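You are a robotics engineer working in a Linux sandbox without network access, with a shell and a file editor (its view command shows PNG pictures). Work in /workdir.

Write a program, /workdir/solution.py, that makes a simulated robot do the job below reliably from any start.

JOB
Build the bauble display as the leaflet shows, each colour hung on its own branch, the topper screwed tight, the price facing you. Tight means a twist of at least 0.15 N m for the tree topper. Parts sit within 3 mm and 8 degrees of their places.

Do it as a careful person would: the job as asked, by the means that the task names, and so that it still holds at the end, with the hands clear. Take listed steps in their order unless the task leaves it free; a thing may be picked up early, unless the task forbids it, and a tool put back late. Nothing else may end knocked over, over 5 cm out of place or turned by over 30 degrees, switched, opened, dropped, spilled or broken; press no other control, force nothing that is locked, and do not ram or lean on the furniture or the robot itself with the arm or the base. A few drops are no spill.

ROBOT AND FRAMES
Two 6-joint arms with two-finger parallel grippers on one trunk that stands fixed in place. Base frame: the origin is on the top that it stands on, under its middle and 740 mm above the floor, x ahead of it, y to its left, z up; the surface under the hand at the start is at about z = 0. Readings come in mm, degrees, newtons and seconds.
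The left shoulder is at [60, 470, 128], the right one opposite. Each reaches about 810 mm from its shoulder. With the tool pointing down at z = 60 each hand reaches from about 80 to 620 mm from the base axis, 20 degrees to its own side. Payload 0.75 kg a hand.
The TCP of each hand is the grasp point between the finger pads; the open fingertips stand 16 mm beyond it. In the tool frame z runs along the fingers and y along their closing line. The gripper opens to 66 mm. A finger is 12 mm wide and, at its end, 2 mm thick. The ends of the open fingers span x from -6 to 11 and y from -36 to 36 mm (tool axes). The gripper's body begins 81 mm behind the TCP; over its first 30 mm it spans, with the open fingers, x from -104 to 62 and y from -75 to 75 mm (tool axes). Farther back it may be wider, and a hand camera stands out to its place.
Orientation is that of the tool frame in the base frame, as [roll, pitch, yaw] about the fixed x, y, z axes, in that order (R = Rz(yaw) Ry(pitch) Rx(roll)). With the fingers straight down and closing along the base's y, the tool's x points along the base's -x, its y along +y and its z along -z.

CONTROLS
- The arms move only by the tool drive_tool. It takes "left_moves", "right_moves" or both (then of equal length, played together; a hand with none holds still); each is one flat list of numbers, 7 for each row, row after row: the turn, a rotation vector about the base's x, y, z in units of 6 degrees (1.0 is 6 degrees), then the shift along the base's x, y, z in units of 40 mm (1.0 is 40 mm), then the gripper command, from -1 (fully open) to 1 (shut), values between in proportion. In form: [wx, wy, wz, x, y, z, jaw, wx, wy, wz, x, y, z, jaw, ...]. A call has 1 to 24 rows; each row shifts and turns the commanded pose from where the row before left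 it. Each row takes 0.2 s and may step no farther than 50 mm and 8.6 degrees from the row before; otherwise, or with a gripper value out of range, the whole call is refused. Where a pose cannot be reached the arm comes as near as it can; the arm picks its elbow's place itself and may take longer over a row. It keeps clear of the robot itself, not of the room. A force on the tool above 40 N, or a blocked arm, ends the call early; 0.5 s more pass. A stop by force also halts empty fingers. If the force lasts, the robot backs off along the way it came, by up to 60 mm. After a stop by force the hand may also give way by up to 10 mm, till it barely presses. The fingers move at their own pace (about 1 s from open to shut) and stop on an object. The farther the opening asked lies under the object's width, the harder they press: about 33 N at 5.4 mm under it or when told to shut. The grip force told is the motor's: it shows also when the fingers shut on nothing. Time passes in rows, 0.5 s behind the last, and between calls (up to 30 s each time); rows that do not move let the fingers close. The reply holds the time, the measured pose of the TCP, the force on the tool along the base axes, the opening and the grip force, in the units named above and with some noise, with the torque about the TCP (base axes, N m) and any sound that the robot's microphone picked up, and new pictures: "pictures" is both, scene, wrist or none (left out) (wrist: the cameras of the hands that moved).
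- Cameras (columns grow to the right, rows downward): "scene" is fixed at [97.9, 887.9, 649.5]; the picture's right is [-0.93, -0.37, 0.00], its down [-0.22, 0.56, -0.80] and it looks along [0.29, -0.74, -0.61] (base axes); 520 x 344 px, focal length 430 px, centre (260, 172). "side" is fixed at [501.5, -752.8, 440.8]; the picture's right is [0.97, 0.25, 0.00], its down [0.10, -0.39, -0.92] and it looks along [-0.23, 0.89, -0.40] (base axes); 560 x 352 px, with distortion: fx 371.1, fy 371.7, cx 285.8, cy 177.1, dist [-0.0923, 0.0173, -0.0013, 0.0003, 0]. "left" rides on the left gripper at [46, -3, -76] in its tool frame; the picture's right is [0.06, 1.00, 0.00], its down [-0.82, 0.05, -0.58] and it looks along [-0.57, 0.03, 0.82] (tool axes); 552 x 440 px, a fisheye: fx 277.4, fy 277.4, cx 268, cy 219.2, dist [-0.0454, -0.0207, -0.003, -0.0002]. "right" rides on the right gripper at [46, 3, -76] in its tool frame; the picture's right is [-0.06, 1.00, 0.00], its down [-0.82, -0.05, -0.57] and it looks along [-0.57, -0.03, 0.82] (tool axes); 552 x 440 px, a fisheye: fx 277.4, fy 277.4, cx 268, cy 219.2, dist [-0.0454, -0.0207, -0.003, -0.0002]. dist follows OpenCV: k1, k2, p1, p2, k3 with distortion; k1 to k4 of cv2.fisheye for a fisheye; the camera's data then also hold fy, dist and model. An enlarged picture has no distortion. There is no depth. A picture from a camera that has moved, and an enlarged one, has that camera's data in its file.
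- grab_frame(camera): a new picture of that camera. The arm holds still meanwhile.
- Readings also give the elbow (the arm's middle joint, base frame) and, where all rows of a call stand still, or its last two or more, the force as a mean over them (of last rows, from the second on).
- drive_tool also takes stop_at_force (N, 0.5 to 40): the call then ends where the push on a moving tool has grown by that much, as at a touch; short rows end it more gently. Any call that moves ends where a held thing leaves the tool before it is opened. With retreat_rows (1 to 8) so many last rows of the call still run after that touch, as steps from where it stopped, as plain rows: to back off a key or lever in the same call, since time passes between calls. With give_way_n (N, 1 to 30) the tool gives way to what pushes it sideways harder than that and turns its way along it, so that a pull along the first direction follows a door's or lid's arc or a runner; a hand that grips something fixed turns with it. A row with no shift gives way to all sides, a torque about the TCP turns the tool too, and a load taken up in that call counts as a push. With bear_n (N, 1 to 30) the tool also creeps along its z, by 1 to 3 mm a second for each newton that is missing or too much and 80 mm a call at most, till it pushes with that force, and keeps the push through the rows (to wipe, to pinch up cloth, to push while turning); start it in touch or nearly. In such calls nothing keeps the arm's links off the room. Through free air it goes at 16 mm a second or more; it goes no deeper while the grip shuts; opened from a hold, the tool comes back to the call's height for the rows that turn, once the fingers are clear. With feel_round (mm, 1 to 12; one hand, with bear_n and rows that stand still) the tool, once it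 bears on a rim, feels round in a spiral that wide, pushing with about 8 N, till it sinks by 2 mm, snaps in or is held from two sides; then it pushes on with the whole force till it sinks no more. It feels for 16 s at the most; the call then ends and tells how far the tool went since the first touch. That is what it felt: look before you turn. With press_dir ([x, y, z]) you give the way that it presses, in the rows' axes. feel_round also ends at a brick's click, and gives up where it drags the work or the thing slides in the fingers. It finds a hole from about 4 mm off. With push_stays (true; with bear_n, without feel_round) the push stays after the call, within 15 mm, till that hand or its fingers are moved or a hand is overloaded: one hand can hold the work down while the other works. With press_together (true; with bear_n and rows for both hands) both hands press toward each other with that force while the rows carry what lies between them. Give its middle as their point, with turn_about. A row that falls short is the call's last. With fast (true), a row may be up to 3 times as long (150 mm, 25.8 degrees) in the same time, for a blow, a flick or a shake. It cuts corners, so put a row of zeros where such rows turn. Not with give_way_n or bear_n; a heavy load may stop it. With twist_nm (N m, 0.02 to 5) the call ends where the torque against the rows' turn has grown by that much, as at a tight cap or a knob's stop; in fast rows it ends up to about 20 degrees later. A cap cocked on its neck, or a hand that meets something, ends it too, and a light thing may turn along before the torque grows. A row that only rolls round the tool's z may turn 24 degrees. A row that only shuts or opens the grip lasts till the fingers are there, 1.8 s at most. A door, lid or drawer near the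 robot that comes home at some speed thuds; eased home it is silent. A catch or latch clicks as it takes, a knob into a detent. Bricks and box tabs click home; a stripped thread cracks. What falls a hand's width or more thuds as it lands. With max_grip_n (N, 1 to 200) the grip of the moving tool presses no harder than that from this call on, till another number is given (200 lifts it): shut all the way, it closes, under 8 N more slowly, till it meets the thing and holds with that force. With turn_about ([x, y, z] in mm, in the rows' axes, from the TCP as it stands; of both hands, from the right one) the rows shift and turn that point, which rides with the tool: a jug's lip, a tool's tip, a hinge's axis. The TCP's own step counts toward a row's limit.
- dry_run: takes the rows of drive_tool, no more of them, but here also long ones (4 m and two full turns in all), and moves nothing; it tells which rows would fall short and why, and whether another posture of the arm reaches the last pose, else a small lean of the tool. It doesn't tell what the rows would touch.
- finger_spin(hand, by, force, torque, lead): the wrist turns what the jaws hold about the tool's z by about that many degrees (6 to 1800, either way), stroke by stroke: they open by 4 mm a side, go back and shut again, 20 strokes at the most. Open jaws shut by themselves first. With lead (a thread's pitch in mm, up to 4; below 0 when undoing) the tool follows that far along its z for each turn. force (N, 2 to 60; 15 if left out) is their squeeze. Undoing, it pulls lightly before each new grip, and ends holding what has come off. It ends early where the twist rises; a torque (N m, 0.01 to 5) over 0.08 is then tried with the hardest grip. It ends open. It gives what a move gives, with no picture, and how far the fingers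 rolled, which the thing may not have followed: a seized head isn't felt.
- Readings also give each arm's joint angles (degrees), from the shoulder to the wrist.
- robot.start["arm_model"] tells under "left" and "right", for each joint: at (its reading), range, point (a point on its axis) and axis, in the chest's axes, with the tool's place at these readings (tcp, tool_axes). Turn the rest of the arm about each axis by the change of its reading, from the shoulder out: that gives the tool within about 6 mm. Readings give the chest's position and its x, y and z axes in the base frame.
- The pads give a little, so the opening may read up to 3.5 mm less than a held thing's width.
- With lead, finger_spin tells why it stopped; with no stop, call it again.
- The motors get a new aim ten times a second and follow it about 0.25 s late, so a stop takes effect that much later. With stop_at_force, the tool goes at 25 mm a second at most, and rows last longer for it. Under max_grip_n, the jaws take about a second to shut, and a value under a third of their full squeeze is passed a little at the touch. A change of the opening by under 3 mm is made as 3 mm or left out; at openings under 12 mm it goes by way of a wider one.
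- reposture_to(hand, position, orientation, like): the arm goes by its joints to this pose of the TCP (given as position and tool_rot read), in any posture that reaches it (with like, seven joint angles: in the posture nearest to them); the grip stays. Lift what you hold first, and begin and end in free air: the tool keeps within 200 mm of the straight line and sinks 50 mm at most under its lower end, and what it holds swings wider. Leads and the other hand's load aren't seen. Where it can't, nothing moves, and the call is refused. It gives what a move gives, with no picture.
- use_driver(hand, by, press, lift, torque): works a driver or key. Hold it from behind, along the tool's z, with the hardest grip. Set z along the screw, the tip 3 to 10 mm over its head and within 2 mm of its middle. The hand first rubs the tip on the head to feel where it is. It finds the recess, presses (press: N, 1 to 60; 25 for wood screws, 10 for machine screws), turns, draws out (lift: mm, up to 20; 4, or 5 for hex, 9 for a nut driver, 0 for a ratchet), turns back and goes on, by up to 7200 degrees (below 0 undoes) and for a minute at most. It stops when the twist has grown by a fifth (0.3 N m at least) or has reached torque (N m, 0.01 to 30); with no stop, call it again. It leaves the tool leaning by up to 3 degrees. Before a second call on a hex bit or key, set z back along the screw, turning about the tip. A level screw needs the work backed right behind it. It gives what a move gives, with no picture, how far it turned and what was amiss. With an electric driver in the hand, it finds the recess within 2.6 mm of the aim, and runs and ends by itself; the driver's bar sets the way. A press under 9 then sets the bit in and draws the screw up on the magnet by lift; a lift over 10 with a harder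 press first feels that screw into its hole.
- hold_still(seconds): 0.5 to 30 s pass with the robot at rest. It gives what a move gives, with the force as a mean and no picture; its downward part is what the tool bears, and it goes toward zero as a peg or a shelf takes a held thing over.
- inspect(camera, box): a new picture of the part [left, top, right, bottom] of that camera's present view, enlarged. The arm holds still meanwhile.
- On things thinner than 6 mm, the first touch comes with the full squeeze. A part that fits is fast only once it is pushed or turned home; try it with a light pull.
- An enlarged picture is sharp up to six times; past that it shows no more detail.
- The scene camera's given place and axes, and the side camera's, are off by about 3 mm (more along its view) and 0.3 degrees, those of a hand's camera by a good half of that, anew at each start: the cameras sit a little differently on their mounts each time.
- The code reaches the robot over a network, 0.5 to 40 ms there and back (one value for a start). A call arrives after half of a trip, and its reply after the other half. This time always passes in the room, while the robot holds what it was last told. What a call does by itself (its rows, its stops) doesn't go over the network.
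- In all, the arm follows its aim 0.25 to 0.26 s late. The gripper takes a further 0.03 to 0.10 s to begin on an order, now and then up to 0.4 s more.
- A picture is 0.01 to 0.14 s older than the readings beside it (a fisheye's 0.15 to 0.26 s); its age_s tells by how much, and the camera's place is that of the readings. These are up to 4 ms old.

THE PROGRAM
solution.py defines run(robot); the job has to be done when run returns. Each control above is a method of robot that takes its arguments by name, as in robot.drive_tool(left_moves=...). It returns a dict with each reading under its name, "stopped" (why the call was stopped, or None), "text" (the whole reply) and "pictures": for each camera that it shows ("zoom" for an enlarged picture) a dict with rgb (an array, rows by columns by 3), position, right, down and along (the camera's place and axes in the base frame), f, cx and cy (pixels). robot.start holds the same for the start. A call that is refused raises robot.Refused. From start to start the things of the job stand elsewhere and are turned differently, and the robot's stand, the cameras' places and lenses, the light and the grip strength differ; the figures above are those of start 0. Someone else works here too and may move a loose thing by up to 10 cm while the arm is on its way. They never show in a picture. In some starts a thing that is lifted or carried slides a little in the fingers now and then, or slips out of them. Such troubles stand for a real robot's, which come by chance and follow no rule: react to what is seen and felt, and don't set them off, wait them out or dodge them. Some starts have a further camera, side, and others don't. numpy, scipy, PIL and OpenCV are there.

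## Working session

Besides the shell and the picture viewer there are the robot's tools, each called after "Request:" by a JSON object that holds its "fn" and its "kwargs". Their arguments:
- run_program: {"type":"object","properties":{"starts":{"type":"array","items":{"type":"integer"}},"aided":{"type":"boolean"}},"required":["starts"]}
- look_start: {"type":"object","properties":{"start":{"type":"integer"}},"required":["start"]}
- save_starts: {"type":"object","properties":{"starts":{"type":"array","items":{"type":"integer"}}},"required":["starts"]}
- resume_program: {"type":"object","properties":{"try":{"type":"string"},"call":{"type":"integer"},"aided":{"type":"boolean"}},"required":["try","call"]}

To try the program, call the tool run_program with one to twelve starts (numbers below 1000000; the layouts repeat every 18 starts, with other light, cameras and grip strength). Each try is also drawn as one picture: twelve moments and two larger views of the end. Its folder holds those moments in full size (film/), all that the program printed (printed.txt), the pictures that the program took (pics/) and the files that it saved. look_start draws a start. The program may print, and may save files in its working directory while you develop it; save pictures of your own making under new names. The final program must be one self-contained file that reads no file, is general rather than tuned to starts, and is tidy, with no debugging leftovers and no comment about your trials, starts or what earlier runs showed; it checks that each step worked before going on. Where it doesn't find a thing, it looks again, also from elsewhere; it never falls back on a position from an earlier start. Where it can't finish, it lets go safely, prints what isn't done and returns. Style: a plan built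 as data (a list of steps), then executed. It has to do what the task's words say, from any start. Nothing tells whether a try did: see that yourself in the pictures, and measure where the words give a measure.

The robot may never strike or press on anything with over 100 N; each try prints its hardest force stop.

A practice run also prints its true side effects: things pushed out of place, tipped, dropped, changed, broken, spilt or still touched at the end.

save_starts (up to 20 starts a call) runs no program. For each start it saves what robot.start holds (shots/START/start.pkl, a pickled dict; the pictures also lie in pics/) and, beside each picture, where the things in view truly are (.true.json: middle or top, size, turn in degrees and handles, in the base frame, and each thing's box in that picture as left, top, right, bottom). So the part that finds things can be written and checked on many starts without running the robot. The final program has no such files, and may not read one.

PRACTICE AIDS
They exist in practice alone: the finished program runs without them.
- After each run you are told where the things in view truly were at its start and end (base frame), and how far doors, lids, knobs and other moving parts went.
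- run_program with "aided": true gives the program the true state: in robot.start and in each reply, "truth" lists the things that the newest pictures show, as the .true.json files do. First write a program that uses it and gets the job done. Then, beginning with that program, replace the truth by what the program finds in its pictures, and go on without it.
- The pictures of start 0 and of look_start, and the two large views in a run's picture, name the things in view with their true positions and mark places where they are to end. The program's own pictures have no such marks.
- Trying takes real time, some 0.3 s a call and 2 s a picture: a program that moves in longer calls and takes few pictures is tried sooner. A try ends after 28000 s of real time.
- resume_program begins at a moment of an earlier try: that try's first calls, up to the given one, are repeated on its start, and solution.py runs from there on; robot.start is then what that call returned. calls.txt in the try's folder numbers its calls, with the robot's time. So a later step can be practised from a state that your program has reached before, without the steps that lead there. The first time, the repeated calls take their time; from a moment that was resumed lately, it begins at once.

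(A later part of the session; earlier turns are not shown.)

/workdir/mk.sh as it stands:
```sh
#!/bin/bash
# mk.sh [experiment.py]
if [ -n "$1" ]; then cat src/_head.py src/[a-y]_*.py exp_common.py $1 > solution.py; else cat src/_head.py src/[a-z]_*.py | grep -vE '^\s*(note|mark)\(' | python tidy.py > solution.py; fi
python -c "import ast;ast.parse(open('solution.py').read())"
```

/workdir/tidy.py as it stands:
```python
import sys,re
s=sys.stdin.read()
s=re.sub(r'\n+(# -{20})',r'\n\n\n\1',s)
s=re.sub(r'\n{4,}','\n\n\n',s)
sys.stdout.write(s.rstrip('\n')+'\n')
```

```bash
cd /workdir && ./mk.sh && python lint.py; cmp solution.py cand_g.py && echo same_as_cand_g; wc -l solution.py; ls; ls runs 2>/dev/null | tail -15
```

```text
unused def run
unused in hides {'margin', 'eye'}
unused in cloud {'spacing'}
attrs never read set()
undefined set()
lines 2391 longest 140 over 140: 0
same_as_cand_g
2391 solution.py
cal_006_start0.pkl
cal_006_start13.pkl
cal_006_start5.pkl
cand.py
cand_g.py
dev.py
drop.py
drop2.py
dry.out
dry.py
dryd
e1.py
e10.py
e11.py
e2.py
e3.py
e4.py
e5.py
e6.py
e7.py
e8.py
e9.py
ed.py
endcheck.py
exp_common.py
expo.py
final_a.py
final_b.py
final_c.py
final_d.py
final_e.py
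final_f.py
full.py
g.py
joint.pkl
kin.py
lay.py
layouts.pkl
leaf.py
lib0.py
lint.py
mk.sh
mock.py
mos.py
nosq.py
notes.txt
nt.sh
off.py
ov.py
ov2.py
p.py
pics
pl.py
prep.py
ps.py
pt.py
rdy.py
res.py
res2.py
runs
sheet.py
shots
shove.py
solution.py
src
src_ctx10a
src_ctx10b
src_ctx10c
src_ctx11_tag
src_ctx11a
src_ctx11b
src_ctx11c
src_ctx12a
src_ctx12d
src_ctx13e
src_ctx13f
src_ctx14a
src_ctx7a
src_ctx8a
src_ctx9a
src_ctx9b
start0
t1.py
t10.py
t100.py
t101.py
t102.py
t103.py
t104.py
t105.py
t11.py
t110.py
t111.py
t112.py
t113.py
t114.py
t115.py
t12.py
t13.py
t14.py
t15.py
t16.py
t17.py
t18.py
t19.py
t2.py
t20.py
t21.py
t22.py
t23.py
t24.py
t25.py
t26.py
t27.py
t28.py
t3.py
t30.py
t31.py
t32.py
t33.py
t34.py
t35.py
t36.py
t4.py
t40.py
t41.py
t42.py
t43.py
t44.py
t45.py
t46.py
t47.py
t48.py
t49.py
t5.py
t50.py
t51.py
t52.py
t53.py
t54.py
t55.py
t56.py
t57.py
t58.py
t59.py
t6.py
t60.py
t61.py
t62.py
t63.py
t64.py
t65.py
t66.py
t67.py
t68.py
t69.py
t7.py
t70.py
t71.py
t72.py
t73.py
t74.py
t75.py
t76.py
t77.py
t8.py
t80.py
t81.py
t82.py
t83.py
t84.py
t9.py
t90.py
t91.py
t92.py
t93.py
t94.py
t95.py
t96.py
t97.py
t98.py
t99.py
tidy.py
trail036.pkl
upto.py
v
views.pkl
zs.py
065_start13958
066_start13958
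067_start13958
068_start15012
068_start15121
068_start15231
068_start15340
068_start15449
068_start15558
068_start15669
068_start15778
068_start15887
068_start15997
068_start16107
068_start16216
```

```bash
cd /workdir && cat src/k_bauble.py src/y_plan.py src/z_run.py
```

```text
# ---------------------------------------------------------------- the baubles

# Places of the rod in the plane of the hook (toward its opening, up): clear of it, in its mouth, and bearing it.
CLEAR, MOUTH, BORNE = (16, 36), (2, 41), (0, 54.2)
RELEASE, RETREAT, BY_THE_TIPS = 9.0, 18.0, 7.0


def inside(in_hand):
    """The highest place for the rod in a held hook at which it is clear of the fingertips."""
    return -0.8, min(49, (PAD[2] + ROD + 1 - carry(in_hand, (-0.8, 0, 0))[2]) / in_hand[2, 2])


def by_rod(branch, x, facing, rod):
    """The pose of a bauble at x along a branch, its hook turned to some facing, that has the rod at some place in the hook's plane."""
    return branch.place @ upright(x, 0, 0, facing) @ pose((-rod[0] / abs(np.sin(np.radians(facing))), 0, -rod[1]))


def rod_in_hook(branch, x, place):
    """Where the rod crosses the plane of a bauble's hook: how far from x along the branch, and where in that plane."""
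    rod = inverse(place) @ branch.place
    along = -rod[1, 3] / rod[1, 0]
    return along - x, carry(rod, (along, 0, 0))[[0, 2]]


def hanging_way(arm, branch, x, facing, in_hand):
    """The tool's poses that bring a bauble behind the rod from the branch's free end, and those that lead out again.

    Where that end is far off, the hand points a little outward there, which spares the arm some reach.
    """
    end, facings = np.sign(x) * (branch.kind.end + 20), facing + np.sign(x * facing) * np.arange(0, 13, 2)
    outer = next((way for way in facings if not stretched(arm, by_rod(branch, end, way, CLEAR) @ inverse(in_hand))), facings[-1])
    line = np.linspace((end, outer), (x, facing), 5)
    return ([by_rod(branch, *at, CLEAR) @ inverse(in_hand) for at in line],
            [backed(by_rod(branch, *at, inside(in_hand)) @ inverse(in_hand), RETREAT) for at in line[::-1]])


def choose_facing(cell, thing, branch, x, in_hand):
    """The best facing of the hook, after its rating, which is over 1 where the hand has room.

    The leaflet has the hooks open to the front or to the left, so that way comes first.
    """
    arm, rated = cell.left, []
    room, bare = cell.room(arm, [thing]), cell.room(arm, [thing, branch])
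    for side, askew in product((90, -90), (0, 4, -4)):
        inward, outward = hanging_way(arm, branch, x, side + askew, in_hand)
        gap = min(arm.spare(inward, room, 2, (thing.body, in_hand)), arm.spare([backed(outward[0], -RETREAT)] + outward, bare, RELEASE))
        rating = 1 + min(gap + 1, 5) * 2 / (1 + abs(askew) / 4 + strain(arm, inward[0]) / 8) if gap > -20 else -1
        as_shown = (inverse(cell.base) @ by_rod(branch, x, side, BORNE))[:2, 0].sum() < 0
        rated.append((as_shown and rating > 1, rating, side + askew))
    return max(rated)[1:]


def find_branch(cell, picture, branch, doubt):
    """Renews the place of a fitted branch from a picture, looking farther off if need be. Tells whether it shows."""
    for far in (doubt, doubt + 6):
        found = cell.match(picture, branch, branch.place, [far / 2, far / 2, 1.5, 0.3, 1, far / 4], far)
        if found is not None:
            branch.place = found
            return True
    return False


def sight_branch(cell, thing, branch, x, doubt):
    """Renews the poses of a branch and of the held bauble, and tells where the rod crosses the hook."""
    arm = cell.left
    picture = cell.close_up(arm, thing, arm.tool @ thing.in_hand, [carry(branch.place, [(x - 25, 0, 0), (x + 25, 0, 0)])])
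    check_grip(cell, arm, picture)
    if not find_branch(cell, picture, branch, doubt):
        raise Trouble("the %s is not where it was" % branch.name)
    note("rod", *rod_in_hook(branch, x, arm.tool @ thing.in_hand))
    return rod_in_hook(branch, x, arm.tool @ thing.in_hand)


def sight_hung(cell, thing, branch, x, facing, doubt):
    """How far a bauble hangs from x along its branch, and how far it is turned from square to it; None where it isn't seen there."""
    picture = cell.close_up(cell.left, thing, by_rod(branch, x, facing, BORNE), [carry(branch.place, [(x - 25, 0, 0), (x + 25, 0, 0)])])
    if not find_branch(cell, picture, branch, doubt):
        return None
    thing.place = by_rod(branch, x, facing, BORNE)
    for along, far in ((x, 7), (x + 6, 3), (x - 6, 3), (x, 3)):
        guess = by_rod(branch, along, facing, BORNE)
        found = cell.match(picture, thing, guess, play(guess, branch.place @ pose((along, 0, ROD)), [4, 0.6, 0.6, 6, 3, 8]), far)
        if found is not None:
            note("hung", rod_in_hook(branch, x, found)[0], turn_vector(thing.place[:3, :3].T @ found[:3, :3]), facing)
            return rod_in_hook(branch, x, found)[0], wrap(heading((inverse(branch.place) @ found)[:, 0]) - 90, 180)


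def centre_hook(cell, thing, branch, x, facing):
    """Sees that a bauble hangs square and midway between its beads; if not, shuts the very tips of the fingers on the top of its hook."""
    arm, facing = cell.left, 90 * np.sign(facing)
    for allowed in (1.6, 2, 2.4, 2.8):
        seen = sight_hung(cell, thing, branch, x, facing, 3) or sight_hung(cell, thing, branch, x, facing, 8)
        if seen is None:
            raise Trouble("the %s does not hang on the %s" % (thing.name, branch.name))
        astray, askew = seen
        if abs(astray) < allowed and abs(askew) < 3 + 1.7 * allowed:
            return
        note("CENTRE", astray, askew)
        tool = by_rod(branch, x, facing, BORNE) @ arm.grip.tool
        arm.open_to(np.clip(2 * abs(astray) + 6, RELEASE, 20))
        arm.settle(backed(tool, BY_THE_TIPS), within=1.2)
        arm.close(8)
        arm.open_to(RELEASE)
        arm.move(backed(tool, RETREAT + BY_THE_TIPS), 10)
    raise Trouble("the %s does not hang midway between its beads" % thing.name)


def hang(cell, name, where):
    """Hangs a bauble on a branch, midway between the beads at x."""
    arm, branch, x = cell.left, cell.fitted(where[0]), where[1]

    def onward(thing, grip):
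        return choose_facing(cell, thing, branch, x, inverse(grip.tool))[0]

    if not (arm.held or any(onward(thing, grip) > 1 for thing in cell.loose(name) for grip in Bauble.grips)):
        raise Trouble("the left hand cannot get at the " + branch.name)
    thing = fetch(cell, name, lambda thing, grip: lean(thing.place) < 20 and onward(thing, grip))
    rating, facing = choose_facing(cell, thing, branch, x, thing.in_hand)
    note("dry", thing.name[:2], round(rating), facing)
    note("outward", difference(*hanging_way(arm, branch, x, facing, thing.in_hand)[0][::4])[5])
    if rating < 0:
        raise BadGrip(arm)
    thing.goal = inverse(cell.base) @ by_rod(branch, x, facing, BORNE)
    arm.travel(hanging_way(arm, branch, x, facing, thing.in_hand)[0][0], cell.room(arm))
    sight_branch(cell, thing, branch, x, 8)
    for tool in hanging_way(arm, branch, x, facing, thing.in_hand)[0][1::3]:
        arm.move(tool)
    sight_branch(cell, thing, branch, x, 3)
    arm.settle(by_rod(branch, x, facing, MOUTH) @ inverse(thing.in_hand))
    for allowed in np.linspace(0.7, 1.7, 6):
        arm.settle(by_rod(branch, x, facing, inside(thing.in_hand)) @ inverse(thing.in_hand))
        astray, rod = sight_branch(cell, thing, branch, x, 2)
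        if abs(astray) < allowed and np.abs(rod - inside(thing.in_hand)).max() < 1.3 + allowed:
            break
    else:
        raise Trouble("the %s's hook does not get over the rod" % name)
    way_out = hanging_way(arm, branch, x, facing, thing.in_hand)[1][-1]
    let_go(arm, by_rod(branch, x, facing, BORNE), RETREAT, RELEASE)
    arm.trace = [way_out]
    centre_hook(cell, thing, branch, x, facing)
    arm.move(way_out)
    arm.trace = []
    cell.seat(thing)


def review(cell, name, where):
    """Goes and sees that a bauble still hangs in its place. One that has crept is set right, if the hand still has room there."""
    arm, branch, x = cell.left, cell.fitted(where[0]), where[1]
    hook = carry(branch.place, (x, 0, 0))
    thing = next((thing for thing in cell.things if thing.name == name and thing.seat is not None
                  and np.linalg.norm(carry(thing.place, ARC) - hook) < 25), None)
    if thing is None:
        return hang(cell, name, where)
    facing = 90 * np.sign(heading((inverse(branch.place) @ thing.place)[:, 0]))
    for turned in (15, -15, 35, -35, 50, -50):
        if cell.go_and_see(arm, hook - (0, 0, 20), (170, 200, 240), [heading(-thing.place[:, 0]) + turned], (20, 10, 30), 20, 0.2):
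            seen = sight_hung(cell, thing, branch, x, facing, 8)
            if seen:
                break
    else:
        thing.seat, thing.goal = None, thing.seat
        raise Trouble("the %s is not seen on the %s" % (name, branch.name))
    note("REVIEW", name, x, *seen)
    tools = [backed(by_rod(branch, x, facing, BORNE) @ Bauble.grips[0].tool, BY_THE_TIPS + back) for back in (RETREAT, 0)]
    if np.any(np.abs(seen) > (1.8, 6.5)) and arm.spare(tools, cell.room(arm, [thing, branch]), RELEASE) > -3:
        arm.grip, arm.opening = Bauble.grips[0], RELEASE
        arm.travel(tools[0], cell.room(arm))
        centre_hook(cell, thing, branch, x, facing)
    elif np.any(np.abs(seen) > (3, 8)):
        raise Trouble("there is no room to set the %s right" % name)


# ---------------------------------------------------------------- the plan

Step = namedtuple("Step", "words action part where")

BAUBLES = [("red", "longest branch", 65), ("red", "longest branch", 122), ("gold", "long branch", 98),
           ("blue", "short branch", 74), ("pink", "shortest branch", 50)]


def in_pairs(verb, action, baubles):
    """The steps for some pairs of baubles, which hang to either side of the post."""
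    words = verb + " a %s bauble on the %s, %d mm from the post"
    return [Step(words % (colour, branch, x), action, colour + " bauble", (branch, side * x))
            for colour, branch, x in baubles for side in (1, -1)]


PLAN = [
    Step("stand the price tag in the base, facing the robot", slot_in, "price tag", upright(0, -48, 22)),
    Step("slide on the long sleeve", slide_on, "long sleeve", upright(0, 0, 67.5)),
    Step("slide on the longest branch", slide_on, "longest branch", upright(0, 0, 112)),
    Step("square the base to the robot, if need be", square_up, "longest branch", 26),
    Step("slide on the first short sleeve", slide_on, "short sleeve", upright(0, 0, 137)),
    Step("slide on the long branch, crosswise", slide_on, "long branch", upright(0, 0, 162, 90)),
    Step("slide on the second short sleeve", slide_on, "short sleeve", upright(0, 0, 187)),
    Step("slide on the short branch", slide_on, "short branch", upright(0, 0, 212)),
    Step("slide on the third short sleeve", slide_on, "short sleeve", upright(0, 0, 237)),
    Step("slide on the shortest branch, crosswise", slide_on, "shortest branch", upright(0, 0, 262, 90)),
    Step("set the topper on the stud", set_on_stud, "topper", upright(0, 0, POST_TOP + 4.5)),
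    Step("screw the topper tight", tighten, "topper", upright(0, 0, POST_TOP)),
    *in_pairs("hang", hang, BAUBLES[:3]),
    # The upper baubles will bar the hand's way to the inner red ones.
    *in_pairs("check", review, BAUBLES[:1]),
    *in_pairs("hang", hang, BAUBLES[3:]),
    *in_pairs("check", review, BAUBLES),
]


def empty_hand(cell, arm):
    if arm.held:
        put_down(cell, arm)


def withdraw(cell):
    """Gets the hands out of close quarters. Tells where each thing that has left a hand did so."""
    spots = {}
    for arm in (cell.left, cell.right):
        if arm.held and arm.width < arm.pinch / 2:
            spots[arm.held] = arm.tool[:3, 3]
            arm.release(None)
        elif arm.grip and not arm.held:
            arm.open_to(max(arm.opening, arm.grip.opening))
        arm.retrace()
    return spots


def recover(cell, troubles):
    """Brings the hands, and what is known of the things, back in order. Tells whether a part has got to its seat after all."""
    spots, seated = withdraw(cell), False
    empty_hand(cell, cell.right)
    cell.park(cell.right)
    cell.follow_base()
    if cell.left.held and (isinstance(troubles[-1], BadGrip) or len(troubles) > 1 or cell.left.grip not in cell.left.held.kind.grips):
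        put_down(cell, cell.left)
    for thing in cell.things:
        if thing.in_hand is None and (thing.lost or thing.goal is not None):
            miss = None if thing.goal is None else cell.miss_of(thing, thing.goal)
            note("MISS", miss)
            if miss is not None and np.linalg.norm(miss[:2]) < 6 and abs(miss[2]) < 3 and np.linalg.norm(miss[3:5]) < 7:
                cell.seat(thing)
                seated = True
            else:
                cell.find_again(thing, cell.left, spots.get(thing, cell.base[:3, 3]))
    return seated


def carry_out(cell, step):
    """Does a step; where it goes wrong, puts things in order and tries again."""
    troubles = []
    while len(troubles) < 6 and sum(isinstance(error, Lost) for error in troubles) < 2:
        try:
            if not (troubles and recover(cell, troubles)):
                step.action(cell, step.part, step.where)
            return
        except MISHAPS as error:
            troubles.append(error)
            print("%s: %s" % (step.words, error))
            note("TROUBLE", str(error), "" if isinstance(error, Trouble) else traceback.format_exc())
    raise Trouble("it has gone wrong too often")


def get_ready(cell):
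    """Calibrates the arms and finds the parts; where that goes wrong, begins again."""
    for _ in range(3):
        try:
            return cell.prepare()
        except MISHAPS as error:
            print("look the table over:", error)
    raise Trouble("the kit cannot be made out")


def stand_clear(cell):
    """Puts down what is still held, and parks the hands."""
    chores = [(withdraw,)] + list(product((empty_hand, Cell.park), (cell.right, cell.left)))
    for chore, *arguments in chores:
        try:
            chore(cell, *arguments)
        except MISHAPS as error:
            print("stand clear:", error)


def build(cell, steps):
    try:
        get_ready(cell)
        mark(cell, "ready")
        while steps:
            carry_out(cell, steps[0])
            steps.pop(0)
            mark(cell, "s%d" % (len(PLAN) - len(steps)))
    except Exception as error:
        print("Stopped:", error)
        note("STOPPED", traceback.format_exc())
    stand_clear(cell)
    for step in steps:
        print("Not done:", step.words)


def run(robot):
    build(Cell(robot), list(PLAN))
```

```bash
cd /workdir && ls runs/068_start15887 && cat runs/068_start15887/printed.txt | tail -20; grep -n "" runs/068_start15887/notes.txt | sed -n '/^.*:11[6-9][0-9] /,$p' | head -90 | cut -c1-220
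```

```text
calls.txt
film
film.png
log.pkl
notes.txt
pics
pics.pkl
printed.txt
solution.py
states.pkl
hang a gold bauble on the long branch, 98 mm from the post: the gold bauble has slipped out of the left hand
hang a gold bauble on the long branch, 98 mm from the post: the gold bauble does not hang on the long branch
hang a blue bauble on the short branch, 74 mm from the post: the blue bauble has slipped out of the left hand
hang a pink bauble on the shortest branch, 50 mm from the post: the pink bauble has slipped out of the left hand
check a gold bauble on the long branch, 98 mm from the post: the gold bauble is not seen on the long branch
check a gold bauble on the long branch, 98 mm from the post: there is no room to take the gold bauble
check a gold bauble on the long branch, 98 mm from the post: there is no room to take the gold bauble
check a gold bauble on the long branch, 98 mm from the post: there is no room to take the gold bauble
check a gold bauble on the long branch, 98 mm from the post: there is no room to take the gold bauble
check a gold bauble on the long branch, 98 mm from the post: there is no room to take the gold bauble
Stopped: it has gone wrong too often
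Not done: check a gold bauble on the long branch, 98 mm from the post
381:1163 match gold bauble pic184 sup 0.77/260 [-0.1 0.2 -0.0 0.1 0.1 1.7]
382:1168 take gold bauble [1.0 -0.8 1.2] 0.9
383:1171 match gold bauble pic185 sup 0.74/205 [1.3 -0.3 -0.3 -0.2 -1.4 0.5]
384:1171 dry go 9 -90
385:1171 outward 0.0
386:1177 match gold bauble pic186 sup 0.62/128 [-0.0 0.1 -0.0 0.2 0.2 0.1]
387:1177 match long branch pic186 sup 0.90/118 [-0.1 -0.6 0.3 0.0 0.1 -0.1]
388:1177 rod -31.7 [17.2 34.6]
389:1181 match gold bauble pic187 sup 0.72/138 [-0.2 0.0 -0.0 0.2 0.6 0.2]
390:1181 match long branch pic187 sup 0.98/172 [-0.1 0.0 -0.0 -0.0 -0.1 0.2]
391:1181 rod 1.2 [17.2 36.1]
392:1189 match gold bauble pic188 sup 0.70/158 [-0.0 -0.3 0.0 -0.1 0.6 0.2]
393:1189 match long branch pic188 sup 0.96/180 [0.8 1.0 0.6 0.0 0.5 0.8]
394:1189 rod 1.0 [13.2 35.4]
395:1194 match gold bauble pic189 sup 0.70/159 [2.4 -0.6 0.1 -0.2 -1.5 0.3]
396:1194 match long branch pic189 sup 0.97/181 [1.0 0.9 1.0 0.0 0.6 0.9]
397:1194 rod 1.2 [13.0 35.4]
398:1199 match gold bauble pic190 sup 0.69/173 [1.2 -1.3 -0.2 -1.1 -0.5 0.2]
399:1199 match long branch pic190 sup 0.54/177 [0.7 0.6 -0.3 0.1 1.8 0.5]
400:1199 rod 1.6 [6.1 31.8]
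401:1204 match gold bauble pic191 sup 0.74/164 [1.7 -0.6 0.1 -0.2 -0.8 0.2]
402:1204 match long branch pic191 sup 0.63/183 [0.7 0.9 1.0 0.0 0.2 0.5]
403:1204 rod 1.8 [7.0 32.1]
404:1209 match gold bauble pic192 sup 0.76/164 [0.0 0.2 0.1 0.4 0.5 0.1]
405:1209 match long branch pic192 sup 0.59/180 [0.3 0.8 0.5 0.0 0.3 0.3]
406:1209 rod 1.8 [6.7 31.9]
407:1214 match gold bauble pic193 sup 0.70/186 [3.7 4.3 0.6 5.1 -3.6 -0.3]
408:1214 match long branch pic193 sup 0.42/131 [-0.1 0.3 -1.1 0.1 1.6 0.2]
409:1214 rod -0.7 [0.0 42.0]
410:1218 match long branch pic194 sup 0.32/146 [-0.9 1.2 -1.8 0.0 1.0 0.3]
411:1218 match long branch pic194 sup 0.66/154 [5.7 8.3 1.9 0.0 -0.1 5.3]
412:1218 match gold bauble pic194 sup 0.01/211 [-1.1 -6.7 0.2 -6.4 1.6 0.5]
413:1218 match gold bauble pic194 sup 0.06/217 [-1.1 2.2 0.1 1.4 -1.7 0.9]
414:1218 match gold bauble pic194 sup 0.01/225 [0.7 -1.2 -0.0 -1.0 -0.1 0.1]
415:1218 match gold bauble pic194 sup 0.01/213 [-0.2 -0.1 0.0 -0.1 0.1 0.0]
416:1220 match long branch pic195 sup 0.79/141 [2.9 3.1 1.5 -0.0 -1.0 1.9]
417:1220 match gold bauble pic195 sup 0.01/221 [0.7 -3.0 -0.0 -2.8 0.2 0.2]
418:1220 match gold bauble pic195 sup 0.04/240 [1.6 -0.6 -0.1 -0.3 -0.5 0.0]
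419:1220 match gold bauble pic195 sup 0.06/219 [3.2 0.3 -0.2 0.8 -1.1 -0.9]
420:1220 match gold bauble pic195 sup 0.05/231 [-0.9 -0.4 0.1 -0.5 0.4 0.0]
421:1220 TROUBLE the gold bauble does not hang on the long branch 
422:1224 base in sup 0.54/76 [347.1 160.8] -103.8
423:1229 view base pic197 sup 0.56/169 [9.9 4.3 0.0 0.0 -0.0 10.2]
424:1234 match gold bauble pic198 sup 0.33/27 [-0.2 2.6 -1.7 0.0 0.0 0.0]
425:1234 MISS [-0.2 2.6 -1.7 0.0 0.0 0.0]
426:1234 == mark s18
427:1239 match longest branch pic199 sup 0.95/312 [0.1 0.1 0.1 -0.1 0.1 1.8]
428:1239 match red bauble pic199 sup 0.83/246 [-0.5 -1.1 0.3 -0.2 0.5 -2.4]
429:1239 hung -0.9 [0.3 -0.5 -2.4] 90.0
430:1239 REVIEW red bauble 65 -0.9 -2.5
431:1239 == mark s19
432:1245 match longest branch pic200 sup 0.97/298 [0.6 0.4 -0.2 0.1 -0.2 0.2]
433:1245 match red bauble pic200 sup 0.86/270 [-0.2 -0.4 0.2 -0.1 0.5 3.2]
434:1245 hung -0.2 [0.2 -0.5 3.2] 90.0
435:1245 REVIEW red bauble -65 -0.2 3.2
436:1245 == mark s20
437:1252 match blue bauble pic201 sup 0.78/245 [-0.5 -1.0 1.1 0.6 -0.1 -2.1]
438:1257 match blue bauble pic202 sup 0.84/251 [-0.3 -0.3 -0.5 0.3 -0.1 -0.3]
439:1262 take blue bauble [-0.5 0.7 0.8] 1.0
440:1265 match blue bauble pic203 sup 0.83/202 [0.2 0.0 0.4 0.1 -0.1 0.0]
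441:1265 dry bl 6 -90
442:1265 outward 0.0
443:1266 DROP blue bauble [295.0 441.3 59.0]
444:1268 TROUBLE the blue bauble has slipped out of the left hand 
445:1271 base in sup 0.28/64 [439.2 -88.2] -155.9
446:1272 base in sup 0.70/60 [347.0 158.5] -104.4
447:1276 view base pic206 sup 0.92/106 [-0.4 -0.2 0.1 0.0 -0.0 0.0]
448:1281 match blue bauble pic207 sup 0.05/246 [1.9 3.0 1.4 -0.0 -0.0 -0.0]
449:1284 match blue bauble pic208 sup 0.11/224 [-2.0 -5.8 -2.9 1.6 -0.2 0.0]
450:1289 match blue bauble pic209 sup 0.00/240 [-0.0 -0.0 0.0 0.0 0.0 0.0]
451:1289 MISS None
452:1292 FOUND blue bauble [304.4 429.5 15.1] 0.0
453:1298 study pic211,212 [299.6 430.9 26.5] 63.5
454:1303 match blue bauble pic213 sup 0.85/241 [-0.5 -0.8 1.3 0.2 0.2 0.4]
455:1308 match blue bauble pic214 sup 0.85/244 [0.0 0.4 -0.4 0.3 -0.1 -2.0]
456:1313 take blue bauble [-1.6 0.7 0.5] 1.1
457:1316 match blue bauble pic215 sup 0.82/206 [-0.3 -1.0 0.6 -1.1 0.4 -0.1]
458:1316 dry bl 10 -90
459:1316 outward 0.0
460:1324 match blue bauble pic216 sup 0.77/122 [-0.4 0.4 -0.0 0.3 0.5 0.0]
461:1324 match short branch pic216 sup 0.92/130 [1.1 0.1 0.5 -0.0 -0.1 2.6]
462:1324 rod 31.9 [10.6 34.8]
463:1328 match blue bauble pic217 sup 0.69/138 [0.8 0.1 -0.2 0.1 -1.0 -0.0]
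464:1328 match short branch pic217 sup 0.98/175 [-0.2 0.1 -0.1 -0.0 0.1 -0.0]
465:1328 rod -0.7 [18.6 35.0]
466:1334 match blue bauble pic218 sup 0.87/186 [-1.1 0.4 0.3 0.5 1.4 -0.0]
467:1334 match short branch pic218 sup 0.98/122 [0.1 -0.1 -0.1 -0.0 0.1 0.0]
468:1334 rod 0.7 [0.3 41.4]
469:1338 match short branch pic219 sup 0.91/173 [-0.0 -0.1 -0.3 0.0 -0.0 -0.1]
470:1338 match blue bauble pic219 sup 0.83/219 [-0.7 -0.1 0.6 0.3 0.9 -0.8]
```

```bash
cd /workdir && cat src/g_hands.py
```

```text
# ---------------------------------------------------------------- taking and putting down

def strain(arm, tool):
    """Grows as a pose gets awkward: a wrist that is twisted, folded or nearly straight, an elbow that is nearly straight."""
    q = arm.posture(tool)
    if q is None:
        return 99.0
    return abs(q[3]) / 30 + 3 * ramp(abs(q[5]), 90, 165) + 3 * ramp(q[4], 90, 120) + 6 * ramp(abs(q[4]), 25, 5) + 8 * ramp(q[2], 50, 25)


def stretched(arm, tool):
    """Whether the arm would be nearly straight, or too short, for a pose."""
    q = joints_for(arm.side, tool)
    return q is None or q[2] < 38


def backed(tool, distance):
    return tool @ pose((0, 0, -distance))


def lowest(tool, opening):
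    """The height of the hand's lowest point."""
    return carry(tool, np.vstack([PALM.cloud[:, :3], fingers(round(opening)).cloud[:, :3]]))[:, 2].min()


def standoff(thing, tool):
    """The pose from which the fingers go straight in, with their tips just higher than the thing."""
    cloud = thing.body.cloud_at(thing.place)
    rise = (cloud[:, 2] + cloud[:, 3]).max() + 12 - carry(tool, PAD)[2]
    return backed(tool, float(np.clip(rise / max(0.3, -tool[2, 2]), 38, 85)))


def choose_grip(cell, arm, thing, grips, onward=None):
    """The best grip to take a thing where it is: with room, a clear view, and unlike those tried before.

    onward(thing, grip) tells the room for what follows.
    """
    room, rated = cell.room(arm, [thing], -12), []
    points = thing.body.cloud[np.linalg.norm(thing.body.cloud[:, :3], axis=1) < 60, :3]
    for flip, grip in product(thing.kind.flips, grips):
        place = thing.place @ flip
        tool = place @ grip.tool
        if lowest(tool, grip.opening) < 0:
            continue
        gap = arm.spare([tool, standoff(thing, tool), shifted(tool, [0, 0, 40])], room, grip.opening)
        if gap > 1 and onward:
            gap = min(gap, onward(thing, grip))
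        if gap > 1:
            camera = backed(tool, 25) @ arm.mount
            view = in_sight(camera[:3, 3], carry(place, points), [(*part, 1.0) for part in cell.cover(camera, thing, place)]).mean()
            stale = sum(ramp(np.linalg.norm(difference(tool, tried)[3:]), 45, 0) for tried in thing.tried)
            rated.append((min(gap, 12) + 12 * view - 5 * stale - strain(arm, tool) / 2 - 0.002 * len(rated), grip, place))
    if not rated:
        return None
    _, grip, thing.place = max(rated, key=lambda entry: entry[0])
    return grip


def take(cell, arm, thing, grip):
    """One attempt to take a thing. Tells whether the hand has it; if not, its place is known anew."""
    known, arm.grip, arm.opening = thing.place, grip, grip.opening
    start = standoff(thing, known @ grip.tool)
    arm.travel(start, cell.room(arm))
    thing.tried.append(start)
    for doubt, moved, back, within in ((min(24, 3 + 7 * len(thing.tried)), 12, 14, 3), (4, 20, 0, 1.8)):
        if not cell.see(arm, thing, doubt):
            break
        if np.linalg.norm(difference(thing.place, known) * [1, 1, 1, 2, 2, 0.5]) > moved:
            thing.tried.pop()
            arm.retrace()
            return False
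        if np.linalg.norm(arm.settle(backed(thing.place @ grip.tool, back), within=within)) > within + 4:
            note("BLOCKED", difference(arm.tool, backed(thing.place @ grip.tool, back)))
            break
    else:
        if lift(cell, arm, thing):
            return True
    arm.move(start)
    cell.find_again(thing, arm, known[:3, 3])
    return False


def lift(cell, arm, thing):
    """Shuts the hand on a thing and lifts it. Tells whether it came along; if not, the hand is open again."""
    place, tool = thing.place, thing.place @ arm.grip.tool
    arm.close()
    note("take", thing.name, carry(tool, PAD) - carry(arm.tool, PAD), arm.width)
    if not arm.pinches():
        arm.open_to(arm.grip.opening)
        return False
    if np.linalg.norm(difference(place, thing.home) * [1, 1, 1, 5, 5, 1]) < 20:
        thing.home = place
    arm.held, arm.taken, arm.trace = thing, place, []
    thing.in_hand, thing.place = inverse(arm.tool) @ place, None
    arm.move(shifted(tool, [0, 0, 40]), 10)
    if not (cell.see_in_hand(arm) or arm.width > 0.3):
        arm.move(tool, 10)
        arm.release(place)
    arm.trace = []
    return arm.held is thing


def check_grip(cell, arm, picture=None):
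    if not (arm.pinches() and cell.see_in_hand(arm, picture)):
        raise BadGrip(arm)


def pick(cell, arm, thing, grips, onward=None):
    """Takes a thing by the best of some grips. Tells False where none of them will do."""
    for _ in range(6):
        grip = choose_grip(cell, arm, thing, grips, onward)
        if grip is None:
            return False
        if take(cell, arm, thing, grip):
            return True
    raise Trouble("the %s hand does not get hold of the %s" % (arm.side, thing.name))


def let_go(arm, place, back=45, opening=None):
    """Opens the hand on a thing that has come to some place, and draws it back along the fingers."""
    arm.release(place, opening)
    arm.trace = []
    arm.move(backed(arm.tool, back), 10)
    arm.trace = []


def handy_place(cell, arm, rest, grips):
    """A pose on the bare table, or None, at which an arm can rest what it holds in some way, and the left hand can take it well."""
    thing, left, rated = arm.held, cell.left, []
    room, later = cell.room(arm, [left], -50), cell.room(left, [cell.right], -50)
    grips = [grip for grip in grips if lowest(rest @ grip.tool, grip.opening) > 0]
    if not grips or lowest(rest @ inverse(thing.in_hand), arm.grip.opening) < -3:
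        return None

    def ease(hand, tool, room):
        return min(20, hand.spare([tool, backed(tool, 45), shifted(tool, [0, 0, 40])], room, arm.grip.opening)) - 2 * strain(hand, tool)

    for x, y, turned in product(range(170, 460, 30), range(-200, 330, 30), spun(20, rest)):
        place = shifted(turned, [x, y, 0])
        cost = strain(arm, place @ inverse(thing.in_hand)) + np.hypot(x - 230, y - 60) / 150
        gap = min(room.gaps(thing.body, place)) if cost < 8 else 0
        if gap > 10:
            tools = sorted((place @ grip.tool for grip in grips[::1 + len(grips) // 12]), key=lambda tool: strain(left, tool))[:4]
            rated.append((cost + strain(left, tools[0]) - gap / 6, place, tools))
    best = (0, None)
    for _, place, tools in sorted(rated, key=lambda entry: entry[0])[:150]:
        rating = min(ease(arm, place @ inverse(thing.in_hand), room), max(ease(left, tool, later) for tool in tools))
        best = (rating, place) if rating > best[0] + 2 else best
    return best[1]


def from_above(place, grips=Bauble.loose_grips, dip=0.62, slope=0.25):
    """The grips on a ball at some place in which the fingers point downward and close about level."""
    return [grip for grip in grips if place[2] @ grip.tool[:, 2] < -dip and abs(place[2] @ grip.tool[:, 1]) < slope]


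def clear_of_hook(grip):
    wire = np.c_[WIRE, np.where(WIRE[:, 2] < HOOK[0, 2], 7, 1)]
    return min(fingers(width).gap(grip.tool, wire) for width in (grip.span, grip.opening)) > 3


def nesting(cell, thing):
    """For a bauble that the left hand holds by its ball, a function of its pose in the hand.

    It tells how near to upright the hand can leave it in its seat in the tray, in degrees, and in which pose.
    """
    arm, home, room = cell.left, thing.home, cell.room(cell.left, [thing])
    tools = np.array([tool for grip in from_above(home) for tool in [home @ grip.tool]
                      if arm.spare([tool, backed(tool, 45), shifted(tool, [0, 0, 40])], room, grip.opening) > 3])

    def best(in_hand):
        places = tools.reshape(-1, 4, 4) @ in_hand
        costs = [np.linalg.norm(difference(place, home)[3:] * [1, 1, 0.3]) for place in places]
        return next(((costs[k], places[k]) for k in np.argsort(costs) if min(room.gaps(thing.body, places[k])) > 3), (np.inf, home))

    return best


def resting_place(cell, arm):
    """Where to leave what a hand holds: in the tray that it came from, else standing on the table, else lying there."""
    thing, kind = arm.held, arm.held.kind
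    if arm.grip in Bauble.loose_grips:
        return pose(thing.home[:3, 3], nesting(cell, thing)(thing.in_hand)[1][:3, :3])
    ways = [(kind.standing[0], kind.grips), (pose(R=arm.taken[:3, :3]), kind.loose_grips)]
    if arm.grip in Bauble.lying_grips:
        hands = [pointing(0, tilt) @ rot_x(aside) for tilt, aside in product((15, 0, 30, -15, 45, -30), (0, 18, -18))]
        rests = sorted((pose(R=R @ thing.in_hand[:3, :3]) for R in hands), key=lambda rest: max(15, abs(lean(rest) - 97)))
        ways = ((rest, filter(clear_of_hook, from_above(rest))) for rest in rests[:8])
    elif isinstance(kind, (Bauble, Tag)):
        return thing.home
    for rest, grips in ways:
        cloud = kind.body.cloud_at(rest)
        place = handy_place(cell, arm, shifted(rest, [0, 0, -(cloud[:, 2] - cloud[:, 3]).min()]), grips)
        if place is not None:
            return place
    raise Trouble("there is no room to put down the " + thing.name)


def put_down(cell, arm):
    thing, arm.held.goal, place = arm.held, None, resting_place(cell, arm)
    note("dry", arm.side[0], thing.name, place[:2, 3].round(), round(heading(place[:, 0])), round(lean(place)))
    arm.travel(shifted(place, [0, 0, 35]) @ inverse(thing.in_hand), cell.room(arm))
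    cell.see_in_hand(arm)
    arm.settle(shifted(place, [0, 0, 5]) @ inverse(thing.in_hand), within=2)
    arm.move(shifted(place, [0, 0, -1.5]) @ inverse(thing.in_hand), 3, free=False)
    let_go(arm, place)
    if isinstance(thing.kind, Bauble):
        cell.park(cell.right)
        cell.find_again(thing, cell.left, place[:3, 3])


def stand_up(cell, thing):
    """Takes a bauble by its ball and sets it in the tray, as upright as one grip allows. Tells whether it could."""
    best = nesting(cell, thing)
    costs = {grip: best(inverse(grip.tool))[0] for grip in from_above(thing.place) if clear_of_hook(grip)}
    for worst in (8, 16, 30, 45, 60, 80, 100):
        if pick(cell, cell.left, thing, [grip for grip in costs if costs[grip] < worst]):
            put_down(cell, cell.left)
            return True
    return False


def relay(cell, thing):
    """Has either hand put a thing where the left one can take it well. Tells whether one could."""
    ways = [thing.kind.loose_grips, thing.kind.lying_grips]
    if isinstance(thing.kind, Bauble):
        if stand_up(cell, thing):
            return True
        ways = [list(filter(clear_of_hook, from_above(thing.place, Bauble.lying_grips, 0.2, 0.5)))]
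    hands = ((cell.right, cell.left), (cell.left, cell.right))[::1 if thing.place[1, 3] < 50 else -1]
    for grips, (arm, other) in product(ways, hands):
        cell.park(other)
        if pick(cell, arm, thing, grips):
            put_down(cell, arm)
            cell.park(cell.right)
            thing.tried = []
            return True
    return False


def fetch(cell, name, onward=None):
    """Gets a loose thing of some name into the left hand, unless it has one, and tells which."""
    left = cell.left
    for _ in range(6):
        if left.held or any(pick(cell, left, thing, thing.kind.grips, onward) for thing in cell.loose(name)):
            return left.held
        if not any(relay(cell, thing) for thing in cell.loose(name)):
            break
    raise Trouble("there is no room to take the " + name)
```

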